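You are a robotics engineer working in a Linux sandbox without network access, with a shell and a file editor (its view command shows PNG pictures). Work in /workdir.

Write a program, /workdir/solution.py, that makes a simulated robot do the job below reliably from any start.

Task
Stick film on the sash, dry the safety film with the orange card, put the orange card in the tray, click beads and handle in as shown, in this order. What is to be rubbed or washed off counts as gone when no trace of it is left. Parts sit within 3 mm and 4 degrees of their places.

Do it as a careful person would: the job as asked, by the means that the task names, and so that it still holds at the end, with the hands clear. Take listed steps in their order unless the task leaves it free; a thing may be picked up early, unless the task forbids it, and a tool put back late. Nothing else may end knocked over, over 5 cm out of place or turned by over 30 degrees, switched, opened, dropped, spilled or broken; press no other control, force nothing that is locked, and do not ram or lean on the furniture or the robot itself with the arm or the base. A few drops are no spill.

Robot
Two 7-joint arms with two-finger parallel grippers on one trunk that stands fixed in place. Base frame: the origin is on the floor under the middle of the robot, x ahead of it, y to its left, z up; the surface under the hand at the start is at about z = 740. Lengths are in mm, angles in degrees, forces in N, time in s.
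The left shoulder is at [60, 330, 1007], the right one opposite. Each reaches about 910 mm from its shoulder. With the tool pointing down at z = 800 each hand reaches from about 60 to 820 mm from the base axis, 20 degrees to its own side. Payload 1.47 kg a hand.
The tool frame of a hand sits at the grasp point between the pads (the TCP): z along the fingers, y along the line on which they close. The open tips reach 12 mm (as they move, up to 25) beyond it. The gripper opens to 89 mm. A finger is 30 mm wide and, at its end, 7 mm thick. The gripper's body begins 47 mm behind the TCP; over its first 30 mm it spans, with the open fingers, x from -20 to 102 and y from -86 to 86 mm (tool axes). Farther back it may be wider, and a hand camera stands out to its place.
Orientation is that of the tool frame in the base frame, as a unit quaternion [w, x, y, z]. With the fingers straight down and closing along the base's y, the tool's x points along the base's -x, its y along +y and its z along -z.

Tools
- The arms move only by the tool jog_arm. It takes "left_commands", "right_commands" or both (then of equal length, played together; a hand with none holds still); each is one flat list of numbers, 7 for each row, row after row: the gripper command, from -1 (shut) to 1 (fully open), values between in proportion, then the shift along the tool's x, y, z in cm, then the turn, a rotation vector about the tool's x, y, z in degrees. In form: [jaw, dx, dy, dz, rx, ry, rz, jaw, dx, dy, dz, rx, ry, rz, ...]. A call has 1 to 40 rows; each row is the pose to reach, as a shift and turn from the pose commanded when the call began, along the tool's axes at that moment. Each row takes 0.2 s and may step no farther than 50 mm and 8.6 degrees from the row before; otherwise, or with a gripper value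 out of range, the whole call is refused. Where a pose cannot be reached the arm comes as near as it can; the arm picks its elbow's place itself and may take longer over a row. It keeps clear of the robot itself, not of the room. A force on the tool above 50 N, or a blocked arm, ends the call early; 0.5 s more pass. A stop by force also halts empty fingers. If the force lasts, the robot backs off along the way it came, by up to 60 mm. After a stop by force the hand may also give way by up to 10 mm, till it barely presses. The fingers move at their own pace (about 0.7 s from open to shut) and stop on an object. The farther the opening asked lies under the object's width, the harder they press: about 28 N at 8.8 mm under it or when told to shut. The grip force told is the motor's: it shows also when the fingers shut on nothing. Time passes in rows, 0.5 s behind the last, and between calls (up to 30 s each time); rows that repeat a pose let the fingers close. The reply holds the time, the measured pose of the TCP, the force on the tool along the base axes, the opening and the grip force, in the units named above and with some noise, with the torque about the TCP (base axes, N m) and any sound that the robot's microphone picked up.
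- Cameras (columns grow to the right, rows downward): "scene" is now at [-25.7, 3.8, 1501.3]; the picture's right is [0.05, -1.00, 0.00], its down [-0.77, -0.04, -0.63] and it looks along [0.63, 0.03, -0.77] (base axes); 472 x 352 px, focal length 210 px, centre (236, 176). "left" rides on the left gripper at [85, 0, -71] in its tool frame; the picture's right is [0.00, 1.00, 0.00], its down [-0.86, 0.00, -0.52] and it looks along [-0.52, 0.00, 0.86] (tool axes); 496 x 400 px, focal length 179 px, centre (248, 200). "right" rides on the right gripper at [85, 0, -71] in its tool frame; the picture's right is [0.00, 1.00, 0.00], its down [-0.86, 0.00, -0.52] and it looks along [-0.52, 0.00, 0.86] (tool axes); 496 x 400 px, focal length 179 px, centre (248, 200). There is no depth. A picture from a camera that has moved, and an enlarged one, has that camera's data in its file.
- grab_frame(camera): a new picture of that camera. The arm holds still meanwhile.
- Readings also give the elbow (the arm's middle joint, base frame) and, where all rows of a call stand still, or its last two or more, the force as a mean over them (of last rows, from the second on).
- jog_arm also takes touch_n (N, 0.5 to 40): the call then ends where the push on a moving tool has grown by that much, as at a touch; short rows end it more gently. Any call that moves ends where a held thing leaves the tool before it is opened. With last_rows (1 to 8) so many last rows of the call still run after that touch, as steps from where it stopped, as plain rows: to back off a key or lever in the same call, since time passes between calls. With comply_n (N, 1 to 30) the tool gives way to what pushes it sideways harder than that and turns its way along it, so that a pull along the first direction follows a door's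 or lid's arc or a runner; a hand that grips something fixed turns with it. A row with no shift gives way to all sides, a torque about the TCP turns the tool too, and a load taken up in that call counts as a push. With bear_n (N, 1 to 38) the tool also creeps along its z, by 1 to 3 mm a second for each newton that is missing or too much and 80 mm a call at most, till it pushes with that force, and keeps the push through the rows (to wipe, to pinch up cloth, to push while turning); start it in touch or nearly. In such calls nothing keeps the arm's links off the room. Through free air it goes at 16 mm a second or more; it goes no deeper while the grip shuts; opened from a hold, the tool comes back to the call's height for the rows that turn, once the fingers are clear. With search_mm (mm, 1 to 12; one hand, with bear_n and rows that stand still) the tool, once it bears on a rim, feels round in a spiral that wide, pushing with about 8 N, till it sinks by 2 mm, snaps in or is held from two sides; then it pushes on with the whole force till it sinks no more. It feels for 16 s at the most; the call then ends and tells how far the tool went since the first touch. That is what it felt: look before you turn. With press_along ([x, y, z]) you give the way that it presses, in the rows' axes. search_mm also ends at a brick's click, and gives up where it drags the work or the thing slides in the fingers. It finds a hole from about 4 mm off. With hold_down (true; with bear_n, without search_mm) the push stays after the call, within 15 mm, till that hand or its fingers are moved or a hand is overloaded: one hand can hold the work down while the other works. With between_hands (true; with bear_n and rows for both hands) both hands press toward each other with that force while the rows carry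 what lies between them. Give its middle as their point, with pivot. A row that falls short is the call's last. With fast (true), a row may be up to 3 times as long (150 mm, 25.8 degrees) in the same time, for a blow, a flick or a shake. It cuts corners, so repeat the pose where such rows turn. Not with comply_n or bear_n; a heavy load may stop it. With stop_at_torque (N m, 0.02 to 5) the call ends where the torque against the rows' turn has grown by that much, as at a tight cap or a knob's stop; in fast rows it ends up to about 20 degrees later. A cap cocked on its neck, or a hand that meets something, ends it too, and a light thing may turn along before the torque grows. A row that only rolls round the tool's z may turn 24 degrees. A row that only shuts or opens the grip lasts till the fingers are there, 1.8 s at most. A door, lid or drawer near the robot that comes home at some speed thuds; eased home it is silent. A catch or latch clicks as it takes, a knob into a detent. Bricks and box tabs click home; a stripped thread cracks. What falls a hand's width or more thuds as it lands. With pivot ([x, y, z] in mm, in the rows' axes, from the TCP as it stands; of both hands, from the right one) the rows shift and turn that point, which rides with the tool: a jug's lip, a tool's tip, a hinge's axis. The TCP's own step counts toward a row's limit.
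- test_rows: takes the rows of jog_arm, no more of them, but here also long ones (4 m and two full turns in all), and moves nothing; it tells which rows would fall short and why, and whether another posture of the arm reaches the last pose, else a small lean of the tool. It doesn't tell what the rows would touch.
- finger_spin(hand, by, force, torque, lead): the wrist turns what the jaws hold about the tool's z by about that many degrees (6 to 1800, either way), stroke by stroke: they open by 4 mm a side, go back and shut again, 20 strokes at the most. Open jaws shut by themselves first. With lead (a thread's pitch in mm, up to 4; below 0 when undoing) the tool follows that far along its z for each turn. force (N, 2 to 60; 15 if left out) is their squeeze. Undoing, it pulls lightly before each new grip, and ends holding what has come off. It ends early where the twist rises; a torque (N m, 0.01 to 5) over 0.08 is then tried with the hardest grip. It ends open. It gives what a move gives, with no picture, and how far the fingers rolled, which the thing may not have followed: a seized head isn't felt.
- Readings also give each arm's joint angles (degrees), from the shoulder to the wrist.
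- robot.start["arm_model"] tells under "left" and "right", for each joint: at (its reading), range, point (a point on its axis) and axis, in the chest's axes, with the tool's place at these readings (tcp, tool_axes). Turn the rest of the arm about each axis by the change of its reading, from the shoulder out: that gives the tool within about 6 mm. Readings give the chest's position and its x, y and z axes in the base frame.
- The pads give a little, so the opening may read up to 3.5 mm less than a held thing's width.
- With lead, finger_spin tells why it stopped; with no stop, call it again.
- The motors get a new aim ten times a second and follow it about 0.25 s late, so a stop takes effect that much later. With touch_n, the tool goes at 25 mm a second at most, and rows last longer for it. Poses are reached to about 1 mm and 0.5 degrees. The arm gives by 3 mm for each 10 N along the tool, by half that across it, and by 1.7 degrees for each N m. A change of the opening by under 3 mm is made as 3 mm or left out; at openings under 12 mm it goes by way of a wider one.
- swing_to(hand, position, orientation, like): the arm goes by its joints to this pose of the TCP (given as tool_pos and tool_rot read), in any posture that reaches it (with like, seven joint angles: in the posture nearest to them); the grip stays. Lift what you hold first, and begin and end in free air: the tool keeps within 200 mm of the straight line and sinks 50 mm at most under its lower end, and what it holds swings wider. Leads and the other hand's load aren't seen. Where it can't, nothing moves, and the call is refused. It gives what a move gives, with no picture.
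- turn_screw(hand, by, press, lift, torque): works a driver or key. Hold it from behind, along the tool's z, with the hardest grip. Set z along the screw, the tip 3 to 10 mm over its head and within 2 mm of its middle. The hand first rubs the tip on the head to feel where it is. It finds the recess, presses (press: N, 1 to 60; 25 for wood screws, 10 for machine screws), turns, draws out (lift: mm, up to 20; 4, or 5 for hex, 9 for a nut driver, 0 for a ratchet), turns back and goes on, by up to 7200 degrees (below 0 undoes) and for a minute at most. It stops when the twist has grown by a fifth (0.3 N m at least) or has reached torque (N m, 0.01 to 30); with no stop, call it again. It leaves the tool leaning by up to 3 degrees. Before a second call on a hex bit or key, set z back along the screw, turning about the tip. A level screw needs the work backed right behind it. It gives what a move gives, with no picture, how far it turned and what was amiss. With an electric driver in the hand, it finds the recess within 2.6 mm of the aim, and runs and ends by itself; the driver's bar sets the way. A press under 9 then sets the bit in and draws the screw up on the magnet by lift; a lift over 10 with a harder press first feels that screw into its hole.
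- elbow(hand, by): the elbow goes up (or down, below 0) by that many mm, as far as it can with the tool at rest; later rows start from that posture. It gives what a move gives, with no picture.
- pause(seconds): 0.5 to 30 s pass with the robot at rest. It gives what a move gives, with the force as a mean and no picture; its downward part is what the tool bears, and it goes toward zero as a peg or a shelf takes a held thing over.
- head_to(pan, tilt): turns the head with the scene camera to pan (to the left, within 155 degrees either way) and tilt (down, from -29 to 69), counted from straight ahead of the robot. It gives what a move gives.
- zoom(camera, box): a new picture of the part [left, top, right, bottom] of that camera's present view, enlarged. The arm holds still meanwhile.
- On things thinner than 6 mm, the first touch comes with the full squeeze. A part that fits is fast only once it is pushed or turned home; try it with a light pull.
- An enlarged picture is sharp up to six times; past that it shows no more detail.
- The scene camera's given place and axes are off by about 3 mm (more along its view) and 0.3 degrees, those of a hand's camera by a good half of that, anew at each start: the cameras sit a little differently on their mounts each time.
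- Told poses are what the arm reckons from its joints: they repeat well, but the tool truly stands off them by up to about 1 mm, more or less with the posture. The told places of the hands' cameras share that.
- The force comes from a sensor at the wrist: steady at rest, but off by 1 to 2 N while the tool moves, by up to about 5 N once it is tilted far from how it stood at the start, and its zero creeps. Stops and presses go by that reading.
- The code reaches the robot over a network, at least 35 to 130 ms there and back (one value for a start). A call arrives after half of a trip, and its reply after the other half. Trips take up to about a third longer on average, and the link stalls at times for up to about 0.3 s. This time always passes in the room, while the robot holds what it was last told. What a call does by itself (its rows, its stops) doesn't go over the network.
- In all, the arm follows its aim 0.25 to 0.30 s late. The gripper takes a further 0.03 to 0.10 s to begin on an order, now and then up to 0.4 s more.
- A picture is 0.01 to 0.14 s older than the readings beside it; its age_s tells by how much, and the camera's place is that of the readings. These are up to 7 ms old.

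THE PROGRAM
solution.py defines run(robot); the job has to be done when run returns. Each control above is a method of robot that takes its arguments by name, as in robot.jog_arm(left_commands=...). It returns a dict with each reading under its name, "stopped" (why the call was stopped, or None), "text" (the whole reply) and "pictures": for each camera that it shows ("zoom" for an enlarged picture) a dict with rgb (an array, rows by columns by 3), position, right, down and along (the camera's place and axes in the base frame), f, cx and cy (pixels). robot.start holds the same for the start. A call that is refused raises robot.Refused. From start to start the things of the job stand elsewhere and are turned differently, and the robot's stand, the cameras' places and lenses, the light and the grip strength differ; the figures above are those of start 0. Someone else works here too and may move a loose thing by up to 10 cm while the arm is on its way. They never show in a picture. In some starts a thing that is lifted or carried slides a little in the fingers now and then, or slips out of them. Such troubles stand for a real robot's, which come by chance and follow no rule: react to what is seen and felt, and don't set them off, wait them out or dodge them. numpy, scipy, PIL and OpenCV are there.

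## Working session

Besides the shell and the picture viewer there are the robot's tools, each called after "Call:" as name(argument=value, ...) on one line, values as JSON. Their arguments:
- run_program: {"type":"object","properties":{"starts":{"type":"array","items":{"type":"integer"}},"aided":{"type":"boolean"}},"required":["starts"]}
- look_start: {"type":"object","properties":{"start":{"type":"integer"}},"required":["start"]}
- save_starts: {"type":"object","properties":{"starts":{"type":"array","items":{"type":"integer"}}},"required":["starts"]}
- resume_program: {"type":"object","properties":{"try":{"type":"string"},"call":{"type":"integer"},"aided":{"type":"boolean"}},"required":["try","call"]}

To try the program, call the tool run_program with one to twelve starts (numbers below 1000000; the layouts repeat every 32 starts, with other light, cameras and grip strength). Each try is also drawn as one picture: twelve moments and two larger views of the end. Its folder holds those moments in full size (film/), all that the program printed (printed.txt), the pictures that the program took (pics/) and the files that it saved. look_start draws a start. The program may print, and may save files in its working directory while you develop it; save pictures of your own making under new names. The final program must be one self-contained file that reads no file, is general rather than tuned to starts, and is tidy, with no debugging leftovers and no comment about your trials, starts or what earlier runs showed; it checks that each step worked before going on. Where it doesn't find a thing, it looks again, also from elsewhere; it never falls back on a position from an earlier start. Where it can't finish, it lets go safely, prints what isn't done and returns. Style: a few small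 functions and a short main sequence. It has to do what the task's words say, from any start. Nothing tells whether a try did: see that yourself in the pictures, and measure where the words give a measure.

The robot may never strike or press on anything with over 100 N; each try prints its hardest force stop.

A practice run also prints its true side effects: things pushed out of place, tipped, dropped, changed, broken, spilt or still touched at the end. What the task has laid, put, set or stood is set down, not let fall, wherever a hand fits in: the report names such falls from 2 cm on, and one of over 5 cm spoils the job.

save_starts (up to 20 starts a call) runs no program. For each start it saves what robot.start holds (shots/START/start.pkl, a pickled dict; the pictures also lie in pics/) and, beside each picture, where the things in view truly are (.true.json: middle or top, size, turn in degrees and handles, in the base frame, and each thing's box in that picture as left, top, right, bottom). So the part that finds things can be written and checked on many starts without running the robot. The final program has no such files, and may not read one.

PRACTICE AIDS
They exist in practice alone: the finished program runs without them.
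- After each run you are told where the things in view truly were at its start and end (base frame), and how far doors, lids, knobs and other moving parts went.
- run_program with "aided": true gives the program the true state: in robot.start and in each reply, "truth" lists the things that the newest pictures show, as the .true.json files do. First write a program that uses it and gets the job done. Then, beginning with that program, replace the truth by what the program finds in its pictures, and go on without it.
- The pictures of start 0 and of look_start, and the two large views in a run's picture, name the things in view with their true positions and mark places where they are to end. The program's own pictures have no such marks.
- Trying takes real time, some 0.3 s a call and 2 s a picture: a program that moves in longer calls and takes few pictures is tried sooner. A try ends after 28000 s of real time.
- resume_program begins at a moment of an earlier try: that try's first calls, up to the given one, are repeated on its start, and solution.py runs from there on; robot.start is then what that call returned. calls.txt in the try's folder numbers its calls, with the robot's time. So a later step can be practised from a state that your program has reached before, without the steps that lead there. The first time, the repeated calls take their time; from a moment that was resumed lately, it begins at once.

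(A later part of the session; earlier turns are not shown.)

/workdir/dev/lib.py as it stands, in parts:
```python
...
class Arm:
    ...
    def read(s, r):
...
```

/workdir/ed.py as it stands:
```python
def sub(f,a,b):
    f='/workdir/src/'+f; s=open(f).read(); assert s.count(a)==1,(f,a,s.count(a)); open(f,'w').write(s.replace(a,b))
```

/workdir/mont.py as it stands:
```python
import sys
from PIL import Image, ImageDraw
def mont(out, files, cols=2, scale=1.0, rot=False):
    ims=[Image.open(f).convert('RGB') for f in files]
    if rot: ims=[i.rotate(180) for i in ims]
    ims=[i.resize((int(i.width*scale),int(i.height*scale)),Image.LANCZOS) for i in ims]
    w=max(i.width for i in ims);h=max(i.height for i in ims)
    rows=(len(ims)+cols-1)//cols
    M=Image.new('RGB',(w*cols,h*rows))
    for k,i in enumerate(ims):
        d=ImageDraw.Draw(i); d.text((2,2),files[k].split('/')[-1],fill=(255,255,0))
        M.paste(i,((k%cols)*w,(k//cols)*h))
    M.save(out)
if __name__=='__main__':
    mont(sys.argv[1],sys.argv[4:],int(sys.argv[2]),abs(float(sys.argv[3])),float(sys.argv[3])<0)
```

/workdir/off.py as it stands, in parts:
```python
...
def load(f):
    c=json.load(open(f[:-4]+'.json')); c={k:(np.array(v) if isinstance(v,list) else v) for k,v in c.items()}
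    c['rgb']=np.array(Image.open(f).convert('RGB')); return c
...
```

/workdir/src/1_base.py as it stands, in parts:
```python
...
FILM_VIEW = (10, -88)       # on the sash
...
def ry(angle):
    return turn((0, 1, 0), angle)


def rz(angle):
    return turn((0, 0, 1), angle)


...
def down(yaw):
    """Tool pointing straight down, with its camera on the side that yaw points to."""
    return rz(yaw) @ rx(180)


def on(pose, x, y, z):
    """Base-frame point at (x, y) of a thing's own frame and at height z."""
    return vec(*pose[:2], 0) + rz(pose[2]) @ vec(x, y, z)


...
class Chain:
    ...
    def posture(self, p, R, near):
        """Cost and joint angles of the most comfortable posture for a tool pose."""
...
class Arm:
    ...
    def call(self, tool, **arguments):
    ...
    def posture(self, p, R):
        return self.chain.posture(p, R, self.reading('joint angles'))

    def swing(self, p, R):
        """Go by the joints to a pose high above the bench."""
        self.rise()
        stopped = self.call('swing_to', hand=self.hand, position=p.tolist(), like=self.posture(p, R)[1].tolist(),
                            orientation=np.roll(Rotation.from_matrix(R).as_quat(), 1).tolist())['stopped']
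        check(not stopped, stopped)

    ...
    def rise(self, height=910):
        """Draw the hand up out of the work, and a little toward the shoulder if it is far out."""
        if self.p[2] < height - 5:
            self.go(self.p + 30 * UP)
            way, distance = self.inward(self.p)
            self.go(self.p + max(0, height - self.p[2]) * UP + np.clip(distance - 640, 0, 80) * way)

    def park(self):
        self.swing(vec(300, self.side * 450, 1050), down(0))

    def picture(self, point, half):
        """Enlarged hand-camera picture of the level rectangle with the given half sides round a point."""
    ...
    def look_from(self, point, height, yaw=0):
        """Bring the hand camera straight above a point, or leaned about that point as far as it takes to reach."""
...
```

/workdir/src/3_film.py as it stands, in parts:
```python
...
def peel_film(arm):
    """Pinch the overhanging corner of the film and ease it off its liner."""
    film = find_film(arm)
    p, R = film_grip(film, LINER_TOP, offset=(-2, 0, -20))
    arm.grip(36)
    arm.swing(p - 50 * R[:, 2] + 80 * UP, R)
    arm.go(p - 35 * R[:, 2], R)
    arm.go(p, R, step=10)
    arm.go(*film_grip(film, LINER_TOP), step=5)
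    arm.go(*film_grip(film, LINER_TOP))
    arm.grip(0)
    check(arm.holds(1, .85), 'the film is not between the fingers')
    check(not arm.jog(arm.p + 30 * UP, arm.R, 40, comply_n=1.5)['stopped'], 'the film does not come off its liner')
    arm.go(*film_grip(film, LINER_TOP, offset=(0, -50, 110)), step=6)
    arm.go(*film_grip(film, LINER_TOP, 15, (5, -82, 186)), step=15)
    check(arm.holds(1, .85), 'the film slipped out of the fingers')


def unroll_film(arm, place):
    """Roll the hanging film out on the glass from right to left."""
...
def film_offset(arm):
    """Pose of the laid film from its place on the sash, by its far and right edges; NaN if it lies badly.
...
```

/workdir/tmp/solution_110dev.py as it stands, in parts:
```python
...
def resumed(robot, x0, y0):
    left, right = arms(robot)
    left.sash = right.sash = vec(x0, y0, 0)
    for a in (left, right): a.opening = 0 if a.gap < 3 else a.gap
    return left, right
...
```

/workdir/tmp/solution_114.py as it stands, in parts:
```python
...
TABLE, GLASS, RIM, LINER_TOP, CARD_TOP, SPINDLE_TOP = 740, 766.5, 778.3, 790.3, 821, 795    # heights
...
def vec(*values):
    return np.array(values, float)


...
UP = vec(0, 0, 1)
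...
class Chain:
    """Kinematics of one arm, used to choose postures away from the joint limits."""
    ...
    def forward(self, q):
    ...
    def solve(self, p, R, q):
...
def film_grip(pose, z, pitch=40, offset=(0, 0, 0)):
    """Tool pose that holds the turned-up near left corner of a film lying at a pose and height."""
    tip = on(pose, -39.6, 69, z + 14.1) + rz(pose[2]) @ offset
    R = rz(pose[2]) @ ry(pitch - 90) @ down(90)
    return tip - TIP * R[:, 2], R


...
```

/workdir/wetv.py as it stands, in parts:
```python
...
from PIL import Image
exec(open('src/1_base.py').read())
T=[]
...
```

```bash
cd /workdir && cat > tmp/post.py <<'E'
import pickle,glob
exec(open('/workdir/tmp/solution_114.py').read())
np.set_printoptions(suppress=True,linewidth=200)
st=pickle.load(open('/workdir/shots/0/start.pkl','rb'))
c=Chain(st,'left')
for x0,y0 in ((440,0),(490,0),(490,-50),(490,-150),(540,0),(540,-50),(540,-150),(590,-50)):
    p,R=film_grip(vec(x0+54,y0+310,0),LINER_TOP,offset=(-2,0,-20)); p=p-50*R[:,2]+80*UP
    print(x0,y0)
    seen=set()
    for sp in (0,30,60):
      for q5 in (0,80,-80):
        for q7 in (-120,0,120):
            q,miss=c.solve(p,R,vec(20+sp,0,-sp,105,q5,75,q7))
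            k=tuple((q/25).round())
            if miss<1 and k not in seen:
                seen.add(k)
                margin=np.abs(q[:,None]-c.limits).min()
                print('  ',sp,q.round(),'elbow',c.forward(q)[2][3].round(),'cost %.0f'%(.3*np.abs(q[[1,2,4]]).sum()+5*max(0,30-margin)))
E
python3 tmp/post.py
```

```text
440 0
   0 [  10.  -35.  -30.  161. -172.   -3. -121.] elbow [ -66.  379. 1272.] cost 206
   0 [-22. -43.  29. 173. 114.  13. -10.] elbow [ -86.  245. 1252.] cost 168
   30 [-15. -40.  21. 172. 118.   8. -17.] elbow [ -82.  274. 1263.] cost 157
   30 [  28.  -76.  -76.  177. -110.   35.  136.] elbow [-166.  505. 1089.] cost 209
   60 [  28.  -80.  -78.  177. -110.   38.  134.] elbow [-169.  511. 1067.] cost 213
   60 [-10. -38.  15. 170. 123.   5. -24.] elbow [ -78.  292. 1268.] cost 149
490 0
   0 [  22.  -25.  -37.  153. -172.    1. -117.] elbow [  -7.  391. 1290.] cost 205
   0 [ 32. -27. -37. 177.  19. -27.  59.] elbow [  -4.  407. 1287.] cost 154
   0 [-33. -29.  35. 162. 125.  14. -24.] elbow [ -13.  246. 1283.] cost 110
   30 [  22.  -25.  -38.  153. -170.    1. -120.] elbow [  -8.  393. 1290.] cost 194
   30 [ 40. -29. -41. 176.  30. -28.  50.] elbow [  -1.  426. 1282.] cost 154
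   30 [-21. -26.  22. 159. 132.   9. -36.] elbow [ -10.  282. 1292.] cost 96
   30 [  48.  -78.  -80.  167. -117.   44.  145.] elbow [ -94.  576. 1075.] cost 165
   60 [  25.  -27.  -44.  154. -162.    1. -132.] elbow [ -12.  404. 1286.] cost 154
   60 [ 48. -32. -46. 175.  40. -31.  41.] elbow [   4.  448. 1274.] cost 153
   60 [-12. -24.  12. 158. 139.   6. -46.] elbow [  -7.  305. 1296.] cost 85
490 -50
   0 [   8.  -23.  -13.  154. -166.    2. -110.] elbow [  -4.  351. 1297.] cost 165
   0 [ 27. -21. -17. 177.  26. -29.  69.] elbow [  13.  372. 1298.] cost 150
   0 [-39. -38.  55. 163. 126.  16.  -8.] elbow [ -34.  198. 1256.] cost 124
   30 [  15.  -24.  -23.  156. -155.    3. -126.] elbow [  -7.  370. 1294.] cost 112
   30 [ 43. -23. -29. 176.  38. -32.  58.] elbow [  24.  399. 1294.] cost 151
   30 [-33. -32.  48. 161. 132.  11. -19.] elbow [ -25.  228. 1273.] cost 112
   30 [  56.  -74.  -75.  169. -119.   48.  158.] elbow [ -52.  590. 1100.] cost 170
   60 [  23.  -27.  -34.  158. -144.    6. -142.] elbow [ -14.  393. 1288.] cost 95
   60 [ 59. -27. -41. 174.  48. -37.  47.] elbow [  39.  431. 1286.] cost 150
   60 [-27. -28.  40. 159. 140.   7. -31.] elbow [ -18.  253. 1284.] cost 101
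490 -150
   0 [   2.  -22.    9.  157. -126.    7. -135.] elbow [  -4.  324. 1298.] cost 77
   0 [ 26. -11.  14. 168.  59. -33.  67.] elbow [  50.  320. 1304.] cost 111
   0 [-39. -50.  79. 159. 118.  13.  27.] elbow [ -79.  154. 1202.] cost 116
   30 [  30.  -25.  -20.  160. -117.   16. -151.] elbow [   2.  384. 1294.] cost 94
   30 [ 55. -10. -14. 167.  62. -37.  62.] elbow [  69.  339. 1304.] cost 106
   30 [-38. -48.  78. 159. 120.  12.  25.] elbow [ -74.  159. 1210.] cost 113
   60 [  51.  -31.  -39.  162. -113.   26. -160.] elbow [  13.  440. 1279.] cost 128
   60 [ 81. -12. -39. 166.  65. -42.  57.] elbow [  89.  357. 1302.] cost 110
540 0
   0 [  39.  -16.  -51.  144. -172.    2. -114.] elbow [  46.  394. 1297.] cost 207
   0 [ 45. -16. -52. 168.   7. -28.  70.] elbow [  55.  393. 1298.] cost 107
   0 [-37. -16.  37. 150. 135.  10. -39.] elbow [  47.  280. 1300.] cost 56
   30 [ 57. -20. -59. 167.  22. -29.  57.] elbow [  55.  419. 1291.] cost 110
   30 [-14. -13.  12. 147. 145.   6. -55.] elbow [  49.  316. 1304.] cost 53
   30 [  62.  -78.  -82.  158. -120.   48.  149.] elbow [ -28.  607. 1072.] cost 120
   60 [ 63. -24. -63. 166.  32. -31.  47.] elbow [  58.  438. 1284.] cost 110
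   60 [  2. -12.  -5. 146. 153.   4. -66.] elbow [  50.  335. 1304.] cost 93
540 -50
   0 [  15.  -12.  -18.  145. -169.    3. -106.] elbow [  51.  349. 1304.] cost 178
   0 [ 27. -10. -23. 168.  12. -29.  79.] elbow [  65.  350. 1304.] cost 100
   0 [-58. -34.  69. 153. 127.  19. -10.] elbow [  23.  179. 1261.] cost 81
   0 [  69.  -71.  -79.  159. -121.   50.  162.] elbow [  11.  604. 1111.] cost 167
   30 [  29.  -14.  -35.  146. -157.    4. -123.] elbow [  47.  372. 1301.] cost 121
   30 [ 53. -13. -44. 167.  26. -31.  66.] elbow [  70.  377. 1301.] cost 107
   30 [-51. -24.  60. 151. 135.  11. -25.] elbow [  34.  226. 1284.] cost 66
   60 [  40.  -18.  -48.  148. -147.    7. -137.] elbow [  43.  396. 1297.] cost 71
   60 [ 70. -18. -57. 166.  38. -34.  54.] elbow [  79.  406. 1294.] cost 108
   60 [-24. -13.  28. 145. 163.   4. -65.] elbow [  49.  298. 1303.] cost 149
540 -150
   0 [   8.  -12.    1.  148. -128.    9. -135.] elbow [  51.  330. 1304.] cost 42
   0 [ 26.  -3.   7. 160.  50. -32.  68.] elbow [  89.  309. 1302.] cost 65
   0 [-54. -52.  84. 151. 119.  19.  23.] elbow [ -30.  115. 1192.] cost 78
   30 [  35.  -14.  -26.  150. -123.   14. -144.] elbow [  54.  362. 1303.] cost 49
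   30 [ 56.  -3. -22. 160.  52. -34.  65.] elbow [  94.  315. 1302.] cost 68
   60 [  57.  -19.  -47.  151. -119.   20. -152.] elbow [  59.  401. 1296.] cost 92
   60 [ 84.  -5. -50. 159.  54. -35.  62.] elbow [ 101.  324. 1302.] cost 75
590 -50
   0 [ 13.  -1. -12. 159.   1. -28.  89.] elbow [ 107.  331. 1301.] cost 44
   0 [  80.  -74.  -83.  150. -123.   53.  161.] elbow [  65.  614. 1095.] cost 163
   30 [  44.   -4.  -46.  135. -171.    3. -102.] elbow [  99.  344. 1302.] cost 195
   30 [ 45.  -1. -44. 159.   3. -28.  87.] elbow [ 108.  334. 1301.] cost 54
   60 [  65.   -7.  -69.  136. -158.    4. -119.] elbow [  97.  367. 1300.] cost 136
   60 [ 94. -12. -84. 157.  31. -31.  59.] elbow [ 116.  385. 1294.] cost 68
```

```bash
cd /workdir && cat > tmp/track.py <<'E'
import pickle,glob,sys
exec(open('/workdir/tmp/solution_114.py').read())
np.set_printoptions(suppress=True,linewidth=200)
st=pickle.load(open('/workdir/shots/0/start.pkl','rb'))
c=Chain(st,'left')
def path(x0,y0):
    f=vec(x0+54,y0+310,0); pl=vec(x0,y0-2,0)
    p,R=film_grip(f,LINER_TOP,offset=(-2,0,-20))
    P=[(p-50*R[:,2]+80*UP,R),(p-35*R[:,2],R),(p,R),film_grip(f,LINER_TOP),film_grip(f,LINER_TOP,offset=(0,-5,30)),film_grip(f,LINER_TOP,offset=(0,-50,110)),film_grip(f,LINER_TOP,15,(5,-82,186)),film_grip(pl,GLASS,15,(10,-110,200))]
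    for angle, pitch in ((65, 15), (50, 15), (35, 20), (20, 28), (8, 36)):
        sin, cos = np.sin(np.radians(angle)), np.cos(np.radians(angle))
        P.append(film_grip(pl, GLASS, pitch, (10 * sin, -170 * (1 - cos) - 12 * sin, 170 * sin)))
    P.append(film_grip(pl,GLASS+7))
    return P
def track(q,P):
    out=[q]
    for (p0,R0),(p1,R1) in zip(P,P[1:]):
        w=cv2.Rodrigues(R1@R0.T)[0]
        n=int(np.linalg.norm(p1-p0)/4)+2
        for t in np.arange(1,n+1)/n:
            p,R=p0+t*(p1-p0),cv2.Rodrigues(w*t)[0]@R0
            for k in range(3):
                pn,Rn,pts,ax=c.forward(q)
                miss=np.r_[(p-pn)/300,cv2.Rodrigues(R@Rn.T)[0].ravel()]
                J=np.vstack([np.cross(ax,pn-pts).T/300,ax.T])
                q=q+np.degrees(J.T@np.linalg.solve(J@J.T+1e-4*np.eye(6),miss))
        out.append(q)
    return np.array(out)
if __name__=='__main__':
  for x0,y0,q in ((490,0,[-34,-30,36,162,125,15,-24]),(540,-50,[-58,-34,69,153,128,19,-10]),(690,-150,[19,17,3,132,46,-24,60]),(590,-50,[10,-1,-10,159,1,-28,90])):
    Q=track(np.array(q,float),path(x0,y0)); print(x0,y0); print(Q[[0,3,5,6,7,10,13]].round())
  for x0,y0 in ((440,0),(490,0),(490,-150),(540,0),(540,-50),(540,-150)):
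    P=path(x0,y0); print(x0,y0); seen=set()
    for sp in (0,30,60,90):
      for q5 in (0,80,-80):
        for q7 in (-120,0,120):
            q,miss=c.solve(*P[0],vec(20+sp,0,-sp,105,q5,75,q7))
            k=tuple((q/25).round())
            if miss<1 and k not in seen:
                seen.add(k); Q=track(q,P)
                m=np.minimum(Q-c.limits[:,0],c.limits[:,1]-Q)
                E=np.array([c.forward(x)[2][3] for x in Q])
                print('  ',sp,q.round(),'->',Q[7].round(),'margin %.0f j%d'%(m.min(),m.min(0).argmin()+1),'elbow',E[7].round(),'minr %.0f minz %.0f'%(np.hypot(*E[:,:2].T).min(),E[:,2].min()))
E
python3 tmp/track.py
```

```text
490 0
[[-34. -30.  36. 162. 125.  15. -24.]
 [-71.   1.  64. 151. 166.  22. -83.]
 [-33. -22.  43. 150. 135.   5. -29.]
 [-40. -48.  55. 160. 165.  24. -39.]
 [-49. -76.  87. 111. 200. -24. -32.]
 [-45. -74.  97. 128. 203. -10. -29.]
 [-61. -51. 110. 130. 195.  -4. -36.]]
540 -50
[[-58. -34.  69. 153. 128.  19. -10.]
 [-93. -43. 103. 146. 148.  32. -21.]
 [-63. -26.  79. 142. 129.   7. -10.]
 [-58. -59.  78. 149. 162.  24. -17.]
 [-64. -71.  99.  92. 176. -28.  -9.]
 [-58. -75. 104. 111. 179. -14.  -4.]
 [-73. -55. 120. 113. 174. -10. -13.]]
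690 -150
[[   19.    17.     3.   132.    46.   -24.    60.]
 [   10.    36.     8.   123.    31.   -32.    70.]
 [   54.    27.   -32.   116.    69.   -10.    49.]
 [   32.    27.    -3.   122.    39.   -48.    72.]
 [   54.   102.    11.   -31.   110.   -69.   -30.]
 [-5854.  -417.  1204.  -987.   -71.  2895.  -860.]
 [-5872.  -410.  1224.  -984.   -59.  2891.  -883.]]
590 -50
[[ 10.  -1. -10. 159.   1. -28.  90.]
 [  8.  25.  -9. 148.  -4. -43.  95.]
 [ 25.   3. -11. 149.  27. -23.  74.]
 [ 26.  10.  -8. 152.  21. -57.  84.]
 [ 58.  42.   8.  94.  79. -66.  43.]
 [ 54.  42.   7. 115.  68. -64.  65.]
 [ 47.  40.  10. 119.  73. -46.  60.]]
440 0
   0 [  10.  -35.  -30.  161. -172.   -3. -121.] -> [  28.   -2.   44.  138.  -92.   66. -135.] margin -17 j5 elbow [  68.  284. 1301.] minr 283 minz 1243
   0 [-22. -43.  29. 173. 114.  13. -10.] -> [-41. -75.  89. 113. 188. -28. -18.] margin -18 j5 elbow [-118.  105. 1085.] minr 129 minz 1048
   30 [-15. -40.  21. 172. 118.   8. -17.] -> [-41. -77.  86. 113. 197. -28. -26.] margin -26 j5 elbow [-120.  103. 1075.] minr 130 minz 1041
   30 [  28.  -76.  -76.  177. -110.   35.  136.] -> [ 167.  -53.  -81.  141. -119.  114.  214.] margin -49 j7 elbow [ 294.  329. 1191.] minr 433 minz 1027
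   60 [  28.  -80.  -78.  177. -110.   38.  134.] -> [ 169.  -61.  -81.  142. -125.  121.  211.] margin -45 j7 elbow [ 318.  328. 1156.] minr 451 minz 1010
   60 [-10. -38.  15. 170. 123.   5. -24.] -> [-41. -80.  84. 114. 203. -29. -32.] margin -32 j5 elbow [-122.  102. 1066.] minr 130 minz 1035
   90 [ 135.   63. -126.  177.  110.   39.    9.] -> [138.  65. -79. 114. 156. -29.  13.] margin 4 j4 elbow [-106.  112. 1123.] minr 108 minz 1072
490 0
   0 [  22.  -25.  -37.  153. -172.    1. -117.] -> [  47.    2.   17.  135.  -98.   62. -135.] margin -23 j5 elbow [  89.  275. 1298.] minr 274 minz 1276
   0 [ 32. -27. -37. 177.  19. -27.  59.] -> [ 87.  29. -16. 120.  88. -62.  58.] margin 4 j4 elbow [  82.  143. 1237.] minr 146 minz 1216
   0 [-33. -29.  35. 162. 125.  14. -24.] -> [-49. -76.  86. 111. 201. -24. -32.] margin -30 j5 elbow [ -87.   81. 1080.] minr 100 minz 1050
   30 [  22.  -25.  -38.  153. -170.    1. -120.] -> [  50.    2.   14.  135.  -98.   62. -135.] margin -24 j5 elbow [  89.  275. 1298.] minr 273 minz 1274
   30 [ 40. -29. -41. 176.  30. -28.  50.] -> [ 96.  31. -25. 120.  91. -58.  58.] margin 5 j4 elbow [  63.  137. 1234.] minr 128 minz 1210
   30 [-21. -26.  22. 159. 132.   9. -36.] -> [-49. -81.  80. 113. 219. -26. -50.] margin -48 j5 elbow [ -90.   78. 1059.] minr 106 minz 1033
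   30 [  48.  -78.  -80.  167. -117.   44.  145.] -> [ 164.  -63.  -83.  139. -132.  114.  206.] margin -39 j7 elbow [ 322.  351. 1146.] minr 473 minz 1025
   60 [  25.  -27.  -44.  154. -162.    1. -132.] -> [  58.    2.    6.  135.  -98.   62. -135.] margin -9 j5 elbow [  88.  274. 1298.] minr 269 minz 1268
   60 [ 48. -32. -46. 175.  40. -31.  41.] -> [105.  34. -36. 120.  95. -53.  57.] margin 6 j4 elbow [  37.  130. 1226.] minr 110 minz 1196
   60 [-12. -24.  12. 158. 139.   6. -46.] -> [-50. -88.  75. 116. 235. -30. -64.] margin -64 j5 elbow [ -89.   74. 1032.] minr 114 minz 1007
   90 [  28.  -28.  -49.  155. -155.    2. -142.] -> [  68.    2.   -3.  135.  -98.   62. -135.] margin 1 j5 elbow [  86.  274. 1298.] minr 264 minz 1258
   90 [ 121.   52. -118.  167.  117.   38.   -0.] -> [131.  67. -81. 110. 164. -24.   4.] margin 6 j5 elbow [ -78.   88. 1112.] minr 96 minz 1062
   90 [ 130.   17. -159.  173.  -50.  -35.  119.] -> [124.  48. -60. 118. 112. -36.  50.] margin 7 j4 elbow [ -33.  109. 1184.] minr 101 minz 1054
490 -150
   0 [   2.  -22.    9.  157. -126.    7. -135.] -> [  42.   30.   37.  104. -101.   80. -144.] margin 23 j5 elbow [ 174.  186. 1241.] minr 252 minz 1225
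   0 [ 26. -11.  14. 168.  59. -33.  67.] -> [ 66.  58.  22.  66.  81. -82.  29.] margin 13 j4 elbow [ 155.   73. 1123.] minr 171 minz 1104
   0 [-39. -50.  79. 159. 118.  13.  27.] -> [-80. -65. 132.  62. 140. -53.  14.] margin 22 j4 elbow [  50.   47. 1098.] minr 47 minz 1069
   30 [  30.  -25.  -20.  160. -117.   16. -151.] -> [  65.   25.    8.  104.  -92.   69. -143.] margin 19 j7 elbow [ 125.  171. 1250.] minr 203 minz 1236
   30 [ 55. -10. -14. 167.  62. -37.  62.] -> [ 77.  56.   0.  66.  96. -72.  29.] margin 13 j4 elbow [ 119.   65. 1129.] minr 132 minz 1110
   30 [-38. -48.  78. 159. 120.  12.  25.] -> [-80. -66. 131.  61. 142. -53.  13.] margin 22 j4 elbow [  49.   46. 1096.] minr 47 minz 1073
   60 [  51.  -31.  -39.  162. -113.   26. -160.] -> [  84.   26.  -15.  104.  -85.   62. -144.] margin 15 j7 elbow [  91.  160. 1249.] minr 169 minz 1235
   60 [ 81. -12. -39. 166.  65. -42.  57.] -> [ 88.  57. -19.  65. 112. -64.  26.] margin 12 j4 elbow [  87.   57. 1123.] minr 86 minz 1103
   90 [  62.  -38.  -50.  163. -113.   35. -165.] -> [  93.   27.  -25.  104.  -82.   58. -144.] margin 10 j7 elbow [  74.  154. 1246.] minr 154 minz 1231
   90 [ 141.   57. -100.  161.  115.   19.   33.] -> [ 99.  64. -44.  62. 136. -54.  16.] margin 20 j4 elbow [  54.   48. 1102.] minr 49 minz 1053
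   90 [ 166.   20. -131.  172.   36.  -24.   91.] -> [ 235.  -64. -136.   65.   64.  -92.   24.] margin -60 j1 elbow [ 189.   79. 1102.] minr 205 minz 1082
540 0
   0 [  39.  -16.  -51.  144. -172.    2. -114.] -> [  67.    6.   -9.  129. -103.   56. -135.] margin -33 j5 elbow [ 101.  257. 1293.] minr 257 minz 1266
   0 [ 45. -16. -52. 168.   7. -28.  70.] -> [ 97.  36. -34. 116.  90. -50.  58.] margin 13 j4 elbow [  65.  121. 1219.] minr 118 minz 1195
   0 [-37. -16.  37. 150. 135.  10. -39.] -> [-57. -80.  81. 110. 228. -23. -59.] margin -56 j5 elbow [ -52.   61. 1066.] minr 80 minz 1041
   30 [ 57. -20. -59. 167.  22. -29.  57.] -> [112.  46. -54. 115. 101. -37.  55.] margin 14 j4 elbow [  11.  100. 1189.] minr 79 minz 1143
   30 [-14. -13.  12. 147. 145.   6. -55.] -> [ -53.  -21.  104.  129.  266.   39. -132.] margin -91 j5 elbow [  30.  207. 1276.] minr 171 minz 1248
   30 [  62.  -78.  -82.  158. -120.   48.  149.] -> [ 161.  -69.  -85.  135. -141.  111.  198.] margin -30 j7 elbow [ 334.  369. 1116.] minr 496 minz 1019
   60 [ 63. -24. -63. 166.  32. -31.  47.] -> [ 201.  -49. -123.  112.   59.  -94.   42.] margin -28 j1 elbow [ 266.  202. 1179.] minr 334 minz 1150
   60 [  2. -12.  -5. 146. 153.   4. -66.] -> [  10.    9.   49.  130.  254.   63. -136.] margin -79 j5 elbow [ 131.  277. 1291.] minr 306 minz 1272
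   90 [  47.  -21.  -62.  145. -156.    4. -137.] -> [  79.    7.  -22.  129. -102.   55. -134.] margin 6 j5 elbow [  95.  254. 1292.] minr 247 minz 1247
   90 [ 109.   45. -109.  156.  120.   35.   -5.] -> [122.  68. -82. 105. 168. -20.  -2.] margin 1 j5 elbow [ -42.   69. 1108.] minr 75 minz 1059
   90 [ 120.    9. -142.  165.  -40.  -33.  115.] -> [ 203.  -47. -125.  112.   60.  -92.   43.] margin -30 j1 elbow [ 260.  199. 1185.] minr 310 minz 1158
540 -50
   0 [  15.  -12.  -18.  145. -169.    3. -106.] -> [  47.   14.   16.  121. -101.   62. -138.] margin -8 j5 elbow [ 130.  235. 1280.] minr 261 minz 1267
   0 [ 27. -10. -23. 168.  12. -29.  79.] -> [ 69.  38.   1. 101.  84. -66.  47.] margin 13 j4 elbow [ 139.  122. 1205.] minr 178 minz 1184
   0 [-58. -34.  69. 153. 127.  19. -10.] -> [-64. -71.  99.  92. 176. -28.  -8.] margin -4 j5 elbow [ -17.   56. 1093.] minr 54 minz 1052
   0 [  69.  -71.  -79.  159. -121.   50.  162.] -> [ 172.  -57.  -92.  125. -131.  104.  205.] margin -39 j7 elbow [ 313.  313. 1163.] minr 440 minz 1065
   30 [  29.  -14.  -35.  146. -157.    4. -123.] -> [  67.   13.   -7.  121.  -98.   58. -138.] margin -13 j5 elbow [ 111.  224. 1280.] minr 235 minz 1267
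   30 [ 53. -13. -44. 167.  26. -31.  66.] -> [ 94.  43. -31. 101.  99. -50.  47.] margin 14 j4 elbow [  71.   97. 1192.] minr 101 minz 1168
   30 [-51. -24.  60. 151. 135.  11. -25.] -> [-63. -76.  92.  92. 195. -28. -25.] margin -23 j5 elbow [ -21.   52. 1076.] minr 54 minz 1043
   60 [  40.  -18.  -48.  148. -147.    7. -137.] -> [ 116.   88. -103.   97. -128.  -34.  -55.] margin -10 j5 elbow [ -24.   45. 1029.] minr 51 minz 1002
   60 [ 70. -18. -57. 166.  38. -34.  54.] -> [102.  47. -42. 100. 107. -44.  44.] margin 15 j4 elbow [  45.   87. 1178.] minr 72 minz 1145
   60 [-24. -13.  28. 145. 163.   4. -65.] -> [ -59.  -30.  110.  120.  277.   35. -137.] margin -102 j5 elbow [  18.  166. 1251.] minr 139 minz 1227
   90 [  48.  -22.  -57.  150. -139.   10. -149.] -> [  86.   15.  -27.  120.  -96.   54. -137.] margin 16 j5 elbow [  93.  213. 1279.] minr 210 minz 1250
   90 [ 116.   49. -105.  156.  122.   31.    5.] -> [115.  67. -73.  93. 157. -29.   7.] margin 13 j5 elbow [ -12.   60. 1110.] minr 54 minz 1061
   90 [ 138.   12. -144.  168.  -19.  -30.  108.] -> [ 213.  -51. -130.   98.   62.  -91.   38.] margin -39 j1 elbow [ 248.  160. 1163.] minr 295 minz 1139
540 -150
   0 [   8.  -12.    1.  148. -128.    9. -135.] -> [  47.   30.   25.  100. -100.   72. -146.] margin 22 j5 elbow [ 173.  178. 1236.] minr 245 minz 1221
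   0 [ 26.  -3.   7. 160.  50. -32.  68.] -> [ 65.  61.  16.  57.  84. -75.  24.] margin 20 j6 elbow [ 163.   69. 1106.] minr 177 minz 1089
   0 [-54. -52.  84. 151. 119.  19.  23.] -> [-89. -68. 134.  53. 140. -52.  10.] margin 29 j5 elbow [  91.   44. 1083.] minr 51 minz 1062
   30 [  35.  -14.  -26.  150. -123.   14. -144.] -> [  69.   28.   -4.  100.  -91.   61. -145.] margin 17 j5 elbow [ 128.  159. 1241.] minr 195 minz 1226
   30 [ 56.  -3. -22. 160.  52. -34.  65.] -> [ 76.  60.  -7.  57. 102. -65.  23.] margin 21 j4 elbow [ 132.   60. 1108.] minr 133 minz 1090
   60 [  57.  -19.  -47.  151. -119.   20. -152.] -> [  92.   32.  -33.  100.  -80.   50. -146.] margin 10 j5 elbow [  81.  137. 1233.] minr 145 minz 1216
   60 [ 84.  -5. -50. 159.  54. -35.  62.] -> [ 85.  63. -27.  56. 120. -58.  18.] margin 20 j4 elbow [ 107.   51. 1099.] minr 78 minz 1080
   90 [  69.  -25.  -58.  153. -117.   27. -159.] -> [ 112.   45.  -62.  102.  -60.   34. -152.] margin 16 j7 elbow [  18.  105. 1197.] minr 90 minz 1175
   90 [126.  54. -96. 152. 119.  21.  25.] -> [ 91.  68. -45.  53. 139. -53.  10.] margin 29 j4 elbow [  91.   44. 1084.] minr 51 minz 1063
   90 [ 145.   10. -117.  163.   34.  -27.   85.] -> [ 234.  -67. -135.   56.   61.  -87.   19.] margin -59 j1 elbow [ 199.   79. 1085.] minr 214 minz 1065
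```

```bash
cd /workdir && cat > tmp/track2.py <<'E'
exec(open('/workdir/tmp/track.py').read().split("if __name__")[0])
def nearest(p,R,like):
    q=like.copy()
    for k in range(150):
        pn,Rn,pts,ax=c.forward(q)
        miss=np.r_[(p-pn)/300,cv2.Rodrigues(R@Rn.T)[0].ravel()]
        J=np.vstack([np.cross(ax,pn-pts).T/300,ax.T]); inv=J.T@np.linalg.inv(J@J.T+1e-4*np.eye(6))
        st_=np.degrees(inv@miss)+(k<130)*.3*(np.eye(7)-inv@J)@(like-q)
        q=np.clip(q+st_/max(1,abs(st_).max()/15),c.limits[:,0]+1,c.limits[:,1]-1)
    return q,300*np.linalg.norm(miss)
for like in (vec(0,0,0,150,0,-30,90),vec(-20,0,10,150,0,-30,90)):
  print(like)
  for x0 in (440,490,540,590,640,690):
    for y0 in (0,-50,-150):
        P=path(x0,y0); q,miss=nearest(*P[0],like); Q=track(q,P)
        m=np.minimum(Q-c.limits[:,0],c.limits[:,1]-Q); E=np.array([c.forward(x)[2][3] for x in Q])
        print('  ',x0,y0,'%.0f'%miss,q.round(),'->',Q[7].round(),'margin %.0f j%d at %d'%(m.min(),m.min(0).argmin()+1,m.min(1).argmin()),'elbow',E[7].round(),'minr %.0f'%(np.hypot(*E[:,:2].T).min()))
E
python3 tmp/track2.py
```

```text
[  0.   0.   0. 150.   0. -30.  90.]
   440 0 91 [ -1. -42. -24. 180. -14. -15.  80.] -> [ 51.  31.  32. 122.  81. -85.  57.] margin -2 j4 at 6 elbow [ 157.  165. 1235.] minr 222
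   440 -50 118 [  0. -46.   0. 180.   0. -14.  90.] -> [ 44.  45.  47. 108.  73. -97.  48.] margin -4 j6 at 9 elbow [ 203.  142. 1188.] minr 246
   440 -150 36 [ -5. -40.  45. 180.  18. -13. 114.] -> [-40. -89.  89. 112.  29.  31. 153.] margin 1 j4 at 0 elbow [-129.  100. 1015.] minr 153
   490 0 0 [  2. -20. -22. 177. -21. -27.  91.] -> [ 49.  32.  28. 119.  77. -80.  55.] margin 4 j4 at 0 elbow [ 169.  168. 1232.] minr 235
   490 -50 0 [ -0. -21.   0. 178.   0. -28.  90.] -> [ 47.  42.  35. 105.  74. -86.  46.] margin 3 j4 at 0 elbow [ 192.  143. 1197.] minr 239
   490 -150 0 [  6. -13.  33. 169.  53. -30.  73.] -> [ 60.  60.  34.  65.  73. -87.  27.] margin 6 j6 at 9 elbow [ 173.   76. 1114.] minr 190
   540 0 0 [ -3.  -8. -14. 167. -24. -29.  99.] -> [ 47.  33.  24. 114.  73. -75.  52.] margin 14 j4 at 0 elbow [ 182.  169. 1225.] minr 247
   540 -50 0 [  0. -10.   0. 169.   0. -29.  90.] -> [ 49.  41.  26. 100.  74. -78.  44.] margin 12 j4 at 0 elbow [ 192.  141. 1195.] minr 237
   540 -150 0 [ 13.  -4.  20. 161.  49. -32.  69.] -> [ 61.  62.  25.  57.  78. -79.  23.] margin 16 j6 at 9 elbow [ 175.   72. 1102.] minr 189
   590 0 0 [ -7.   0.  -7. 157. -24. -28. 102.] -> [ 47.  36.  18. 108.  71. -69.  50.] margin 23 j6 at 9 elbow [ 192.  164. 1216.] minr 253
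   590 -50 0 [  0.  -1.   0. 159.   0. -28.  90.] -> [ 52.  43.  17.  94.  75. -70.  42.] margin 22 j4 at 0 elbow [ 194.  134. 1187.] minr 236
   590 -150 0 [ 18.   4.  10. 152.  46. -30.  66.] -> [ 63.  69.  16.  40.  84. -71.  14.] margin 24 j6 at 7 elbow [ 178.   63. 1065.] minr 189
   640 0 0 [-12.   7.   0. 147. -22. -26. 102.] -> [ 48.  39.  11. 101.  71. -62.  47.] margin 29 j6 at 9 elbow [ 202.  157. 1203.] minr 255
   640 -50 0 [  0.   7.   0. 149.   0. -26.  90.] -> [ 55.  46.   8.  85.  78. -62.  39.] margin 32 j6 at 9 elbow [ 198.  124. 1172.] minr 233
   640 -150 0 [ 24.  10.  -1. 143.  43. -27.  66.] -> [ 63.  57.   5.  62.  91. -61.  25.] margin -23 j4 at 11 elbow [ 180.   83. 1121.] minr 183
   690 0 0 [-16.  14.   7. 137. -17. -22.  98.] -> [ 49.  43.   5.  91.  72. -55.  44.] margin 36 j6 at 9 elbow [ 213.  146. 1184.] minr 258
   690 -50 0 [  0.  14.  -0. 139.   0. -22.  90.] -> [ 57.  52.  -2.  74.  84. -53.  33.] margin 41 j6 at 9 elbow [ 204.  110. 1146.] minr 231
   690 -150 0 [ 34.  17. -16. 134.  33. -21.  75.] -> [ 166.   47.  113. -110.   31.  -65.  -38.] margin -3579 j5 at 8 elbow [-146.  327. 1222.] minr 63
[-20.   0.  10. 150.   0. -30.  90.]
   440 0 89 [ -2. -42. -24. 180. -18. -15.  82.] -> [ 49.  32.  35. 122.  80. -87.  57.] margin -2 j4 at 6 elbow [ 164.  166. 1233.] minr 229
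   440 -50 118 [ -1. -46.  -0. 180.  -3. -14.  92.] -> [ 42.  46.  49. 108.  72. -98.  47.] margin -5 j6 at 9 elbow [ 209.  143. 1184.] minr 252
   440 -150 36 [ -5. -40.  45. 180.  17. -13. 114.] -> [-40. -88.  89. 112.  29.  31. 153.] margin 1 j4 at 0 elbow [-129.  100. 1016.] minr 152
   490 0 0 [-12. -18. -12. 176. -32. -29. 101.] -> [ 38.  36.  41. 119.  72. -87.  52.] margin 5 j6 at 9 elbow [ 200.  177. 1220.] minr 267
   490 -50 0 [ -9. -21.   6. 178.  -8. -28.  97.] -> [ 41.  45.  43. 104.  70. -91.  45.] margin 2 j6 at 9 elbow [ 212.  148. 1187.] minr 259
   490 -150 0 [-20. -24.  52. 174.  22. -22. 103.] -> [-49. -96.  87. 108.  45.  31. 142.] margin 7 j4 at 0 elbow [-94.  77. 982.] minr 119
   540 0 0 [-18.  -8.  -0. 166. -29. -30. 103.] -> [ 37.  37.  36. 114.  69. -81.  49.] margin 10 j6 at 9 elbow [ 210.  180. 1216.] minr 276
   540 -50 0 [-14. -10.  12. 169.  -5. -29.  95.] -> [ 42.  45.  36.  99.  70. -83.  42.] margin 10 j6 at 9 elbow [ 214.  149. 1186.] minr 261
   540 -150 0 [ -4.  -4.  36. 161.  47. -31.  71.] -> [ 58.  64.  34.  57.  70. -82.  21.] margin 10 j6 at 9 elbow [ 187.   76. 1095.] minr 201
   590 0 0 [-22.   0.   8. 157. -24. -28. 102.] -> [ 37.  38.  30. 108.  67. -75.  47.] margin 17 j6 at 9 elbow [ 217.  177. 1208.] minr 280
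   590 -50 0 [-15.  -1.  15. 159.  -0. -28.  90.] -> [ 44.  46.  29.  93.  70. -75.  40.] margin 17 j6 at 9 elbow [ 217.  145. 1179.] minr 261
   590 -150 0 [  4.   4.  24. 151.  47. -31.  65.] -> [ 61.  70.  25.  39.  77. -74.  13.] margin 20 j6 at 9 elbow [ 184.   65. 1062.] minr 195
   640 0 0 [-25.   8.  14. 148. -17. -25.  97.] -> [ 39.  41.  23. 100.  67. -68.  44.] margin 24 j6 at 9 elbow [ 224.  171. 1197.] minr 282
   640 -50 0 [-12.   7.  14. 149.   5. -26.  85.] -> [ 47.  48.  20.  85.  72. -67.  37.] margin 26 j6 at 9 elbow [ 219.  136. 1167.] minr 258
   640 -150 0 [ 11.  11.  13. 142.  47. -28.  61.] -> [ 60.  67.  12.  43.  88. -64.  14.] margin -2 j4 at 8 elbow [ 194.   73. 1073.] minr 179
   690 0 0 [-24.  15.  16. 138. -10. -22.  91.] -> [ 42.  44.  15.  91.  68. -60.  41.] margin 32 j6 at 9 elbow [ 230.  159. 1181.] minr 279
   690 -50 0 [ -7.  14.   9. 139.   7. -22.  83.] -> [ 51.  52.   8.  73.  78. -58.  32.] margin 36 j6 at 9 elbow [ 220.  121. 1145.] minr 251
   690 -150 0 [ 24.  17.  -4. 132.  43. -23.  64.] -> [  366.   480.  -584.  -410. -1328.   390.  2079.] margin -3441 j6 at 9 elbow [327. 264. 893.] minr 107
```

```bash
cd /workdir && python3 - <<'E'
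from ed import sub
sub('1_base.py','''    def swing(self, p, R):
        """Go by the joints to a pose high above the bench."""
        self.rise()
        stopped = self.call('swing_to', hand=self.hand, position=p.tolist(), like=self.posture(p, R)[1].tolist(),
''','''    def swing(self, p, R, like=None):
        """Go by the joints to a pose high above the bench."""
        self.rise()
        like = self.posture(p, R)[1] if like is None else like
        stopped = self.call('swing_to', hand=self.hand, position=p.tolist(), like=like.tolist(),
''')
sub('3_film.py','''    """Pinch the overhanging corner of the film and ease it off its liner."""''','''    """Pinch the overhanging corner of the film and ease it off its liner. The arm starts with its wrist
    bent upward, so that the elbow stays clear of the trunk on the way to the sash."""''')
sub('3_film.py','''    arm.swing(p - 50 * R[:, 2] + 80 * UP, R)
''','''    arm.swing(p - 50 * R[:, 2] + 80 * UP, R, like=vec(0, 0, 0, 150, 0, -30, 90))
''')
E
./exp.sh <<'E'
def run(robot):
    left, right = resumed(robot, 540, -50)
    left.sash = vec(541.3, -48, .29); right.camera_shift = vec(0, 0, -5)
    place = vec(*on(left.sash, -.2, -1.9, 0)[:2], left.sash[2] - .4)
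    for k in range(3):
        right.park()
        left.go(*film_grip(place, GLASS + 7, 20, (8, -112, 112)), step=4)
        robot.head_to(pan=-5, tilt=55)
        _go = left.go
        def go(*a, **k):
            _go(*a, **k); right.picture(on(right.sash, 0, -40, 830), (130, 130))
        R = rz(90) @ ry(-50) @ down(0)
        right.swing(on(right.sash, 0, -330, 930), R)
        left.go = go
        unroll_film(left, place)
        left.go = _go
        right.look_from(on(right.sash, *FILM_VIEW, GLASS), 250)
        offset = film_offset(right)
        place += (-2, 2, 0)
E
```

```text
(no output)
```

Call:
resume_program(try="114_start28", call=44, aided=true)

```text
start 28: the program ran to its end; ended at 177 s after 68 calls; force stops 0; side effects: sash film is still touched; picture: runs/118_start28/film.png
truly, at the start (base frame, mm): safety film middle [594.0, 260.0, 790.0], turned -90.0 degrees; orange card middle [413.0, 185.0, 785.0], turned -90.0 degrees; tray top [459.0, 375.0, 744.0], turned -74.0 degrees; long bead middle [735.0, -361.0, 745.0], turned -32.0 degrees; short bead middle [434.0, -321.0, 745.0], turned -174.0 degrees; long bead middle [471.0, -448.0, 745.0], turned -12.0 degrees; short bead middle [684.0, -212.0, 745.0], turned -3.0 degrees; sash handle middle [533.0, -510.0, 749.0], turned 1.0 degrees; small sash middle [540.0, -50.0, 773.0], turned -90.0 degrees; drip tray middle [459.0, 375.0, 751.0], turned -74.0 degrees
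truly, at the end (base frame, mm): safety film middle [538.0, -43.0, 789.0], turned -83.0 degrees; orange card middle [413.0, 185.0, 785.0], turned -90.0 degrees; tray top [459.0, 375.0, 744.0], turned -74.0 degrees; long bead middle [735.0, -361.0, 745.0], turned -32.0 degrees; short bead middle [434.0, -321.0, 745.0], turned -174.0 degrees; long bead middle [471.0, -448.0, 745.0], turned -12.0 degrees; short bead middle [684.0, -212.0, 745.0], turned -3.0 degrees; sash handle middle [533.0, -510.0, 749.0], turned 1.0 degrees; small sash middle [540.0, -50.0, 773.0], turned -90.0 degrees; drip tray middle [459.0, 375.0, 751.0], turned -74.0 degrees; sash leaflet middle [877.0, -40.0, 873.0], turned -93.0 degrees
```

```bash
cd /workdir && grep -E "^[0-9]|safety|OFFSET|refine" runs/118_start28/log.txt | grep -v picture | sed -E 's/ F \[[^]]*\]//; s/ q \[.*//' | cut -c1-130 | head -70; python3 mont.py tmp/m.png 8 .33 $(ls runs/118_start28/pics/*zoom.png)
```

```text
1 t81 r park/swing  [ 300.1 -450.2 1050.1] gap 88.7
      T safety film (543.0, -46.0, 787.0) -85.0 28 (766.0, 808.0) rel [ 242. -403.  266.]
2 t90 l go  [487.  -92.7 907.5] gap 0.7
      T safety film (581.0, -114.0, 861.0) -38.0 70 (777.0, 945.0) rel [-21. -11. 104.]
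3 t94 r swing  [ 540.6 -380.8  930.1] gap 88.7
      T safety film (581.0, -114.0, 860.0) -38.0 69 (777.0, 944.0) rel [117.  41. 250.]
4 t96 l unroll_film/go/go  [487.4 -90.  987.2] gap 0.7
      T safety film (581.0, -123.0, 951.0) -44.0 67 (869.0, 1034.0) rel [-32. -11. 100.]
6 t97 l unroll_film/go/go  [488.6 -90.  940.2] gap 0.7
      T safety film (583.0, -121.0, 905.0) -42.0 68 (822.0, 988.0) rel [-31. -10. 100.]
8 t99 l unroll_film/go/go  [485.1 -50.1 917.8] gap 0.7
      T safety film (579.0, -80.0, 883.0) -41.0 69 (799.0, 966.0) rel [-30.  -9. 100.]
      T safety film (579.0, -81.0, 883.0) -42.0 68 (800.0, 966.0) rel [156.  40. 260.]
10 t101 l unroll_film/go/go  [485.1 -19.2 885.9] gap 0.7
      T safety film (576.0, -57.0, 846.0) -52.0 62 (766.0, 926.0) rel [-38.  -6.  99.]
12 t103 l unroll_film/go/go  [483.1   5.1 849.8] gap 0.4
      T safety film (563.0, -52.0, 821.0) -65.0 54 (766.0, 875.0) rel [-57.  13.  84.]
14 t104 l unroll_film/go/go  [483.9  16.  818.2] gap 0.4
      T safety film (550.0, -48.0, 797.0) -76.0 43 (766.0, 827.0) rel [-64.  22.  66.]
16 t105 l unroll_film/go/go  [483.4  19.1 812.5] gap 0.4
      T safety film (544.0, -47.0, 790.0) -81.0 38 (766.0, 813.0) rel [-66.  21.  61.]
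      T safety film (544.0, -47.0, 790.0) -81.0 37 (766.0, 813.0) rel [107.   5. 346.]
18 t106 l unroll_film/feel {'t': 2} [483.5  18.8 803.2] gap 0.4
      T safety film (541.0, -48.0, 785.0) -87.0 34 (766.0, 803.0) rel [-67.  23.  56.]
19 t111 r look_from/swing  [ 481.6 -137.3  929.5] gap 88.7
      T safety film (541.0, -48.0, 786.0) -87.0 35 (766.0, 805.0) rel [ 28. -90. 152.]
20 t111 r look_from/go  [ 481.4 -138.7  929.9] gap 88.7
      refine [537.37 -49.42   0.15] 1.0 1.0
      refine [541.45 -48.13   0.98] 1.0 0.94
      FILM_OFFSET [nan nan nan]
22 t114 r park/swing  [ 300.6 -448.9 1050.3] gap 88.7
23 t122 l go  [485.5 -91.1 907.4] gap 0.7
      T safety film (577.0, -127.0, 865.0) -47.0 65 (784.0, 947.0) rel [-36.  -8. 101.]
24 t128 r swing  [ 539.7 -379.8  930.2] gap 88.7
      T safety film (579.0, -123.0, 864.0) -43.0 68 (781.0, 947.0) rel [114.  39. 239.]
25 t129 l unroll_film/go/go  [485.8 -88.4 986.4] gap 0.7
      T safety film (579.0, -122.0, 956.0) -42.0 69 (873.0, 1039.0) rel [-34.  -5.  98.]
27 t131 l unroll_film/go/go  [485.4 -88.3 941.7] gap 0.7
      T safety film (579.0, -121.0, 910.0) -42.0 69 (828.0, 993.0) rel [-33.  -7.  99.]
      T safety film (579.0, -121.0, 910.0) -42.0 69 (827.0, 993.0) rel [151.  39. 211.]
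29 t133 l unroll_film/go/go  [484.6 -48.5 916.3] gap 0.7
      T safety film (578.0, -82.0, 885.0) -42.0 70 (802.0, 968.0) rel [-33.  -6.  98.]
      T safety film (578.0, -83.0, 885.0) -42.0 70 (802.0, 968.0) rel [156.  39. 257.]
31 t135 l unroll_film/go/go  [482.6 -16.7 886.7] gap 0.7
      T safety film (575.0, -52.0, 848.0) -45.0 67 (766.0, 930.0) rel [-35.  -5. 100.]
33 t136 l unroll_film/go/go  [481.1   6.8 849.7] gap 0.4
      T safety film (566.0, -55.0, 821.0) -56.0 59 (766.0, 876.0) rel [-62.  15.  88.]
      T safety film (566.0, -55.0, 821.0) -57.0 58 (766.0, 875.0) rel [125.  26. 319.]
35 t138 l unroll_film/go/go  [482.1  18.5 818.1] gap 0.4
      T safety film (548.0, -47.0, 795.0) -77.0 42 (766.0, 824.0) rel [-65.  20.  67.]
      T safety film (549.0, -47.0, 795.0) -77.0 42 (766.0, 824.0) rel [110.   9. 342.]
37 t139 l unroll_film/go/go  [480.8  20.3 812.6] gap 0.4
      T safety film (542.0, -46.0, 789.0) -82.0 36 (766.0, 812.0) rel [-66.  21.  62.]
39 t140 l unroll_film/feel {'t': 2} [481.9  21.7 808.4] gap 0.4
      T safety film (541.0, -45.0, 788.0) -84.0 36 (766.0, 809.0) rel [-67.  22.  59.]
40 t144 r look_from/swing  [ 481.3 -137.2  929.3] gap 88.7
      T safety film (541.0, -45.0, 787.0) -84.0 35 (766.0, 808.0) rel [ 29. -92. 151.]
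41 t145 r look_from/go  [ 481.6 -138.6  929.4] gap 88.7
      refine [537.3  -49.6    0.12] 1.0 1.0
      refine [537.78 -44.37  -0.56] 1.0 0.71
      FILM_OFFSET [ 0.48  5.23 -0.68]
43 t147 r park/swing  [ 299.3 -449.6 1049.8] gap 88.7
      T safety film (540.0, -46.0, 787.0) -84.0 34 (766.0, 808.0) rel [ 240. -404.  263.]
44 t155 l go  [483.6 -88.2 907.3] gap 0.7
      T safety film (577.0, -120.0, 870.0) -42.0 69 (786.0, 953.0) rel [-31.  -3. 101.]
45 t159 r swing  [ 540.  -379.9  930.2] gap 88.7
      T safety film (577.0, -121.0, 870.0) -42.0 69 (787.0, 953.0) rel [119.  38. 237.]
46 t161 l unroll_film/go/go  [484.2 -87.3 986.8] gap 0.7
      T safety film (577.0, -122.0, 959.0) -43.0 70 (877.0, 1042.0) rel [-35.  -3.  97.]
48 t163 l unroll_film/go/go  [482.5 -85.3 941. ] gap 0.7
```

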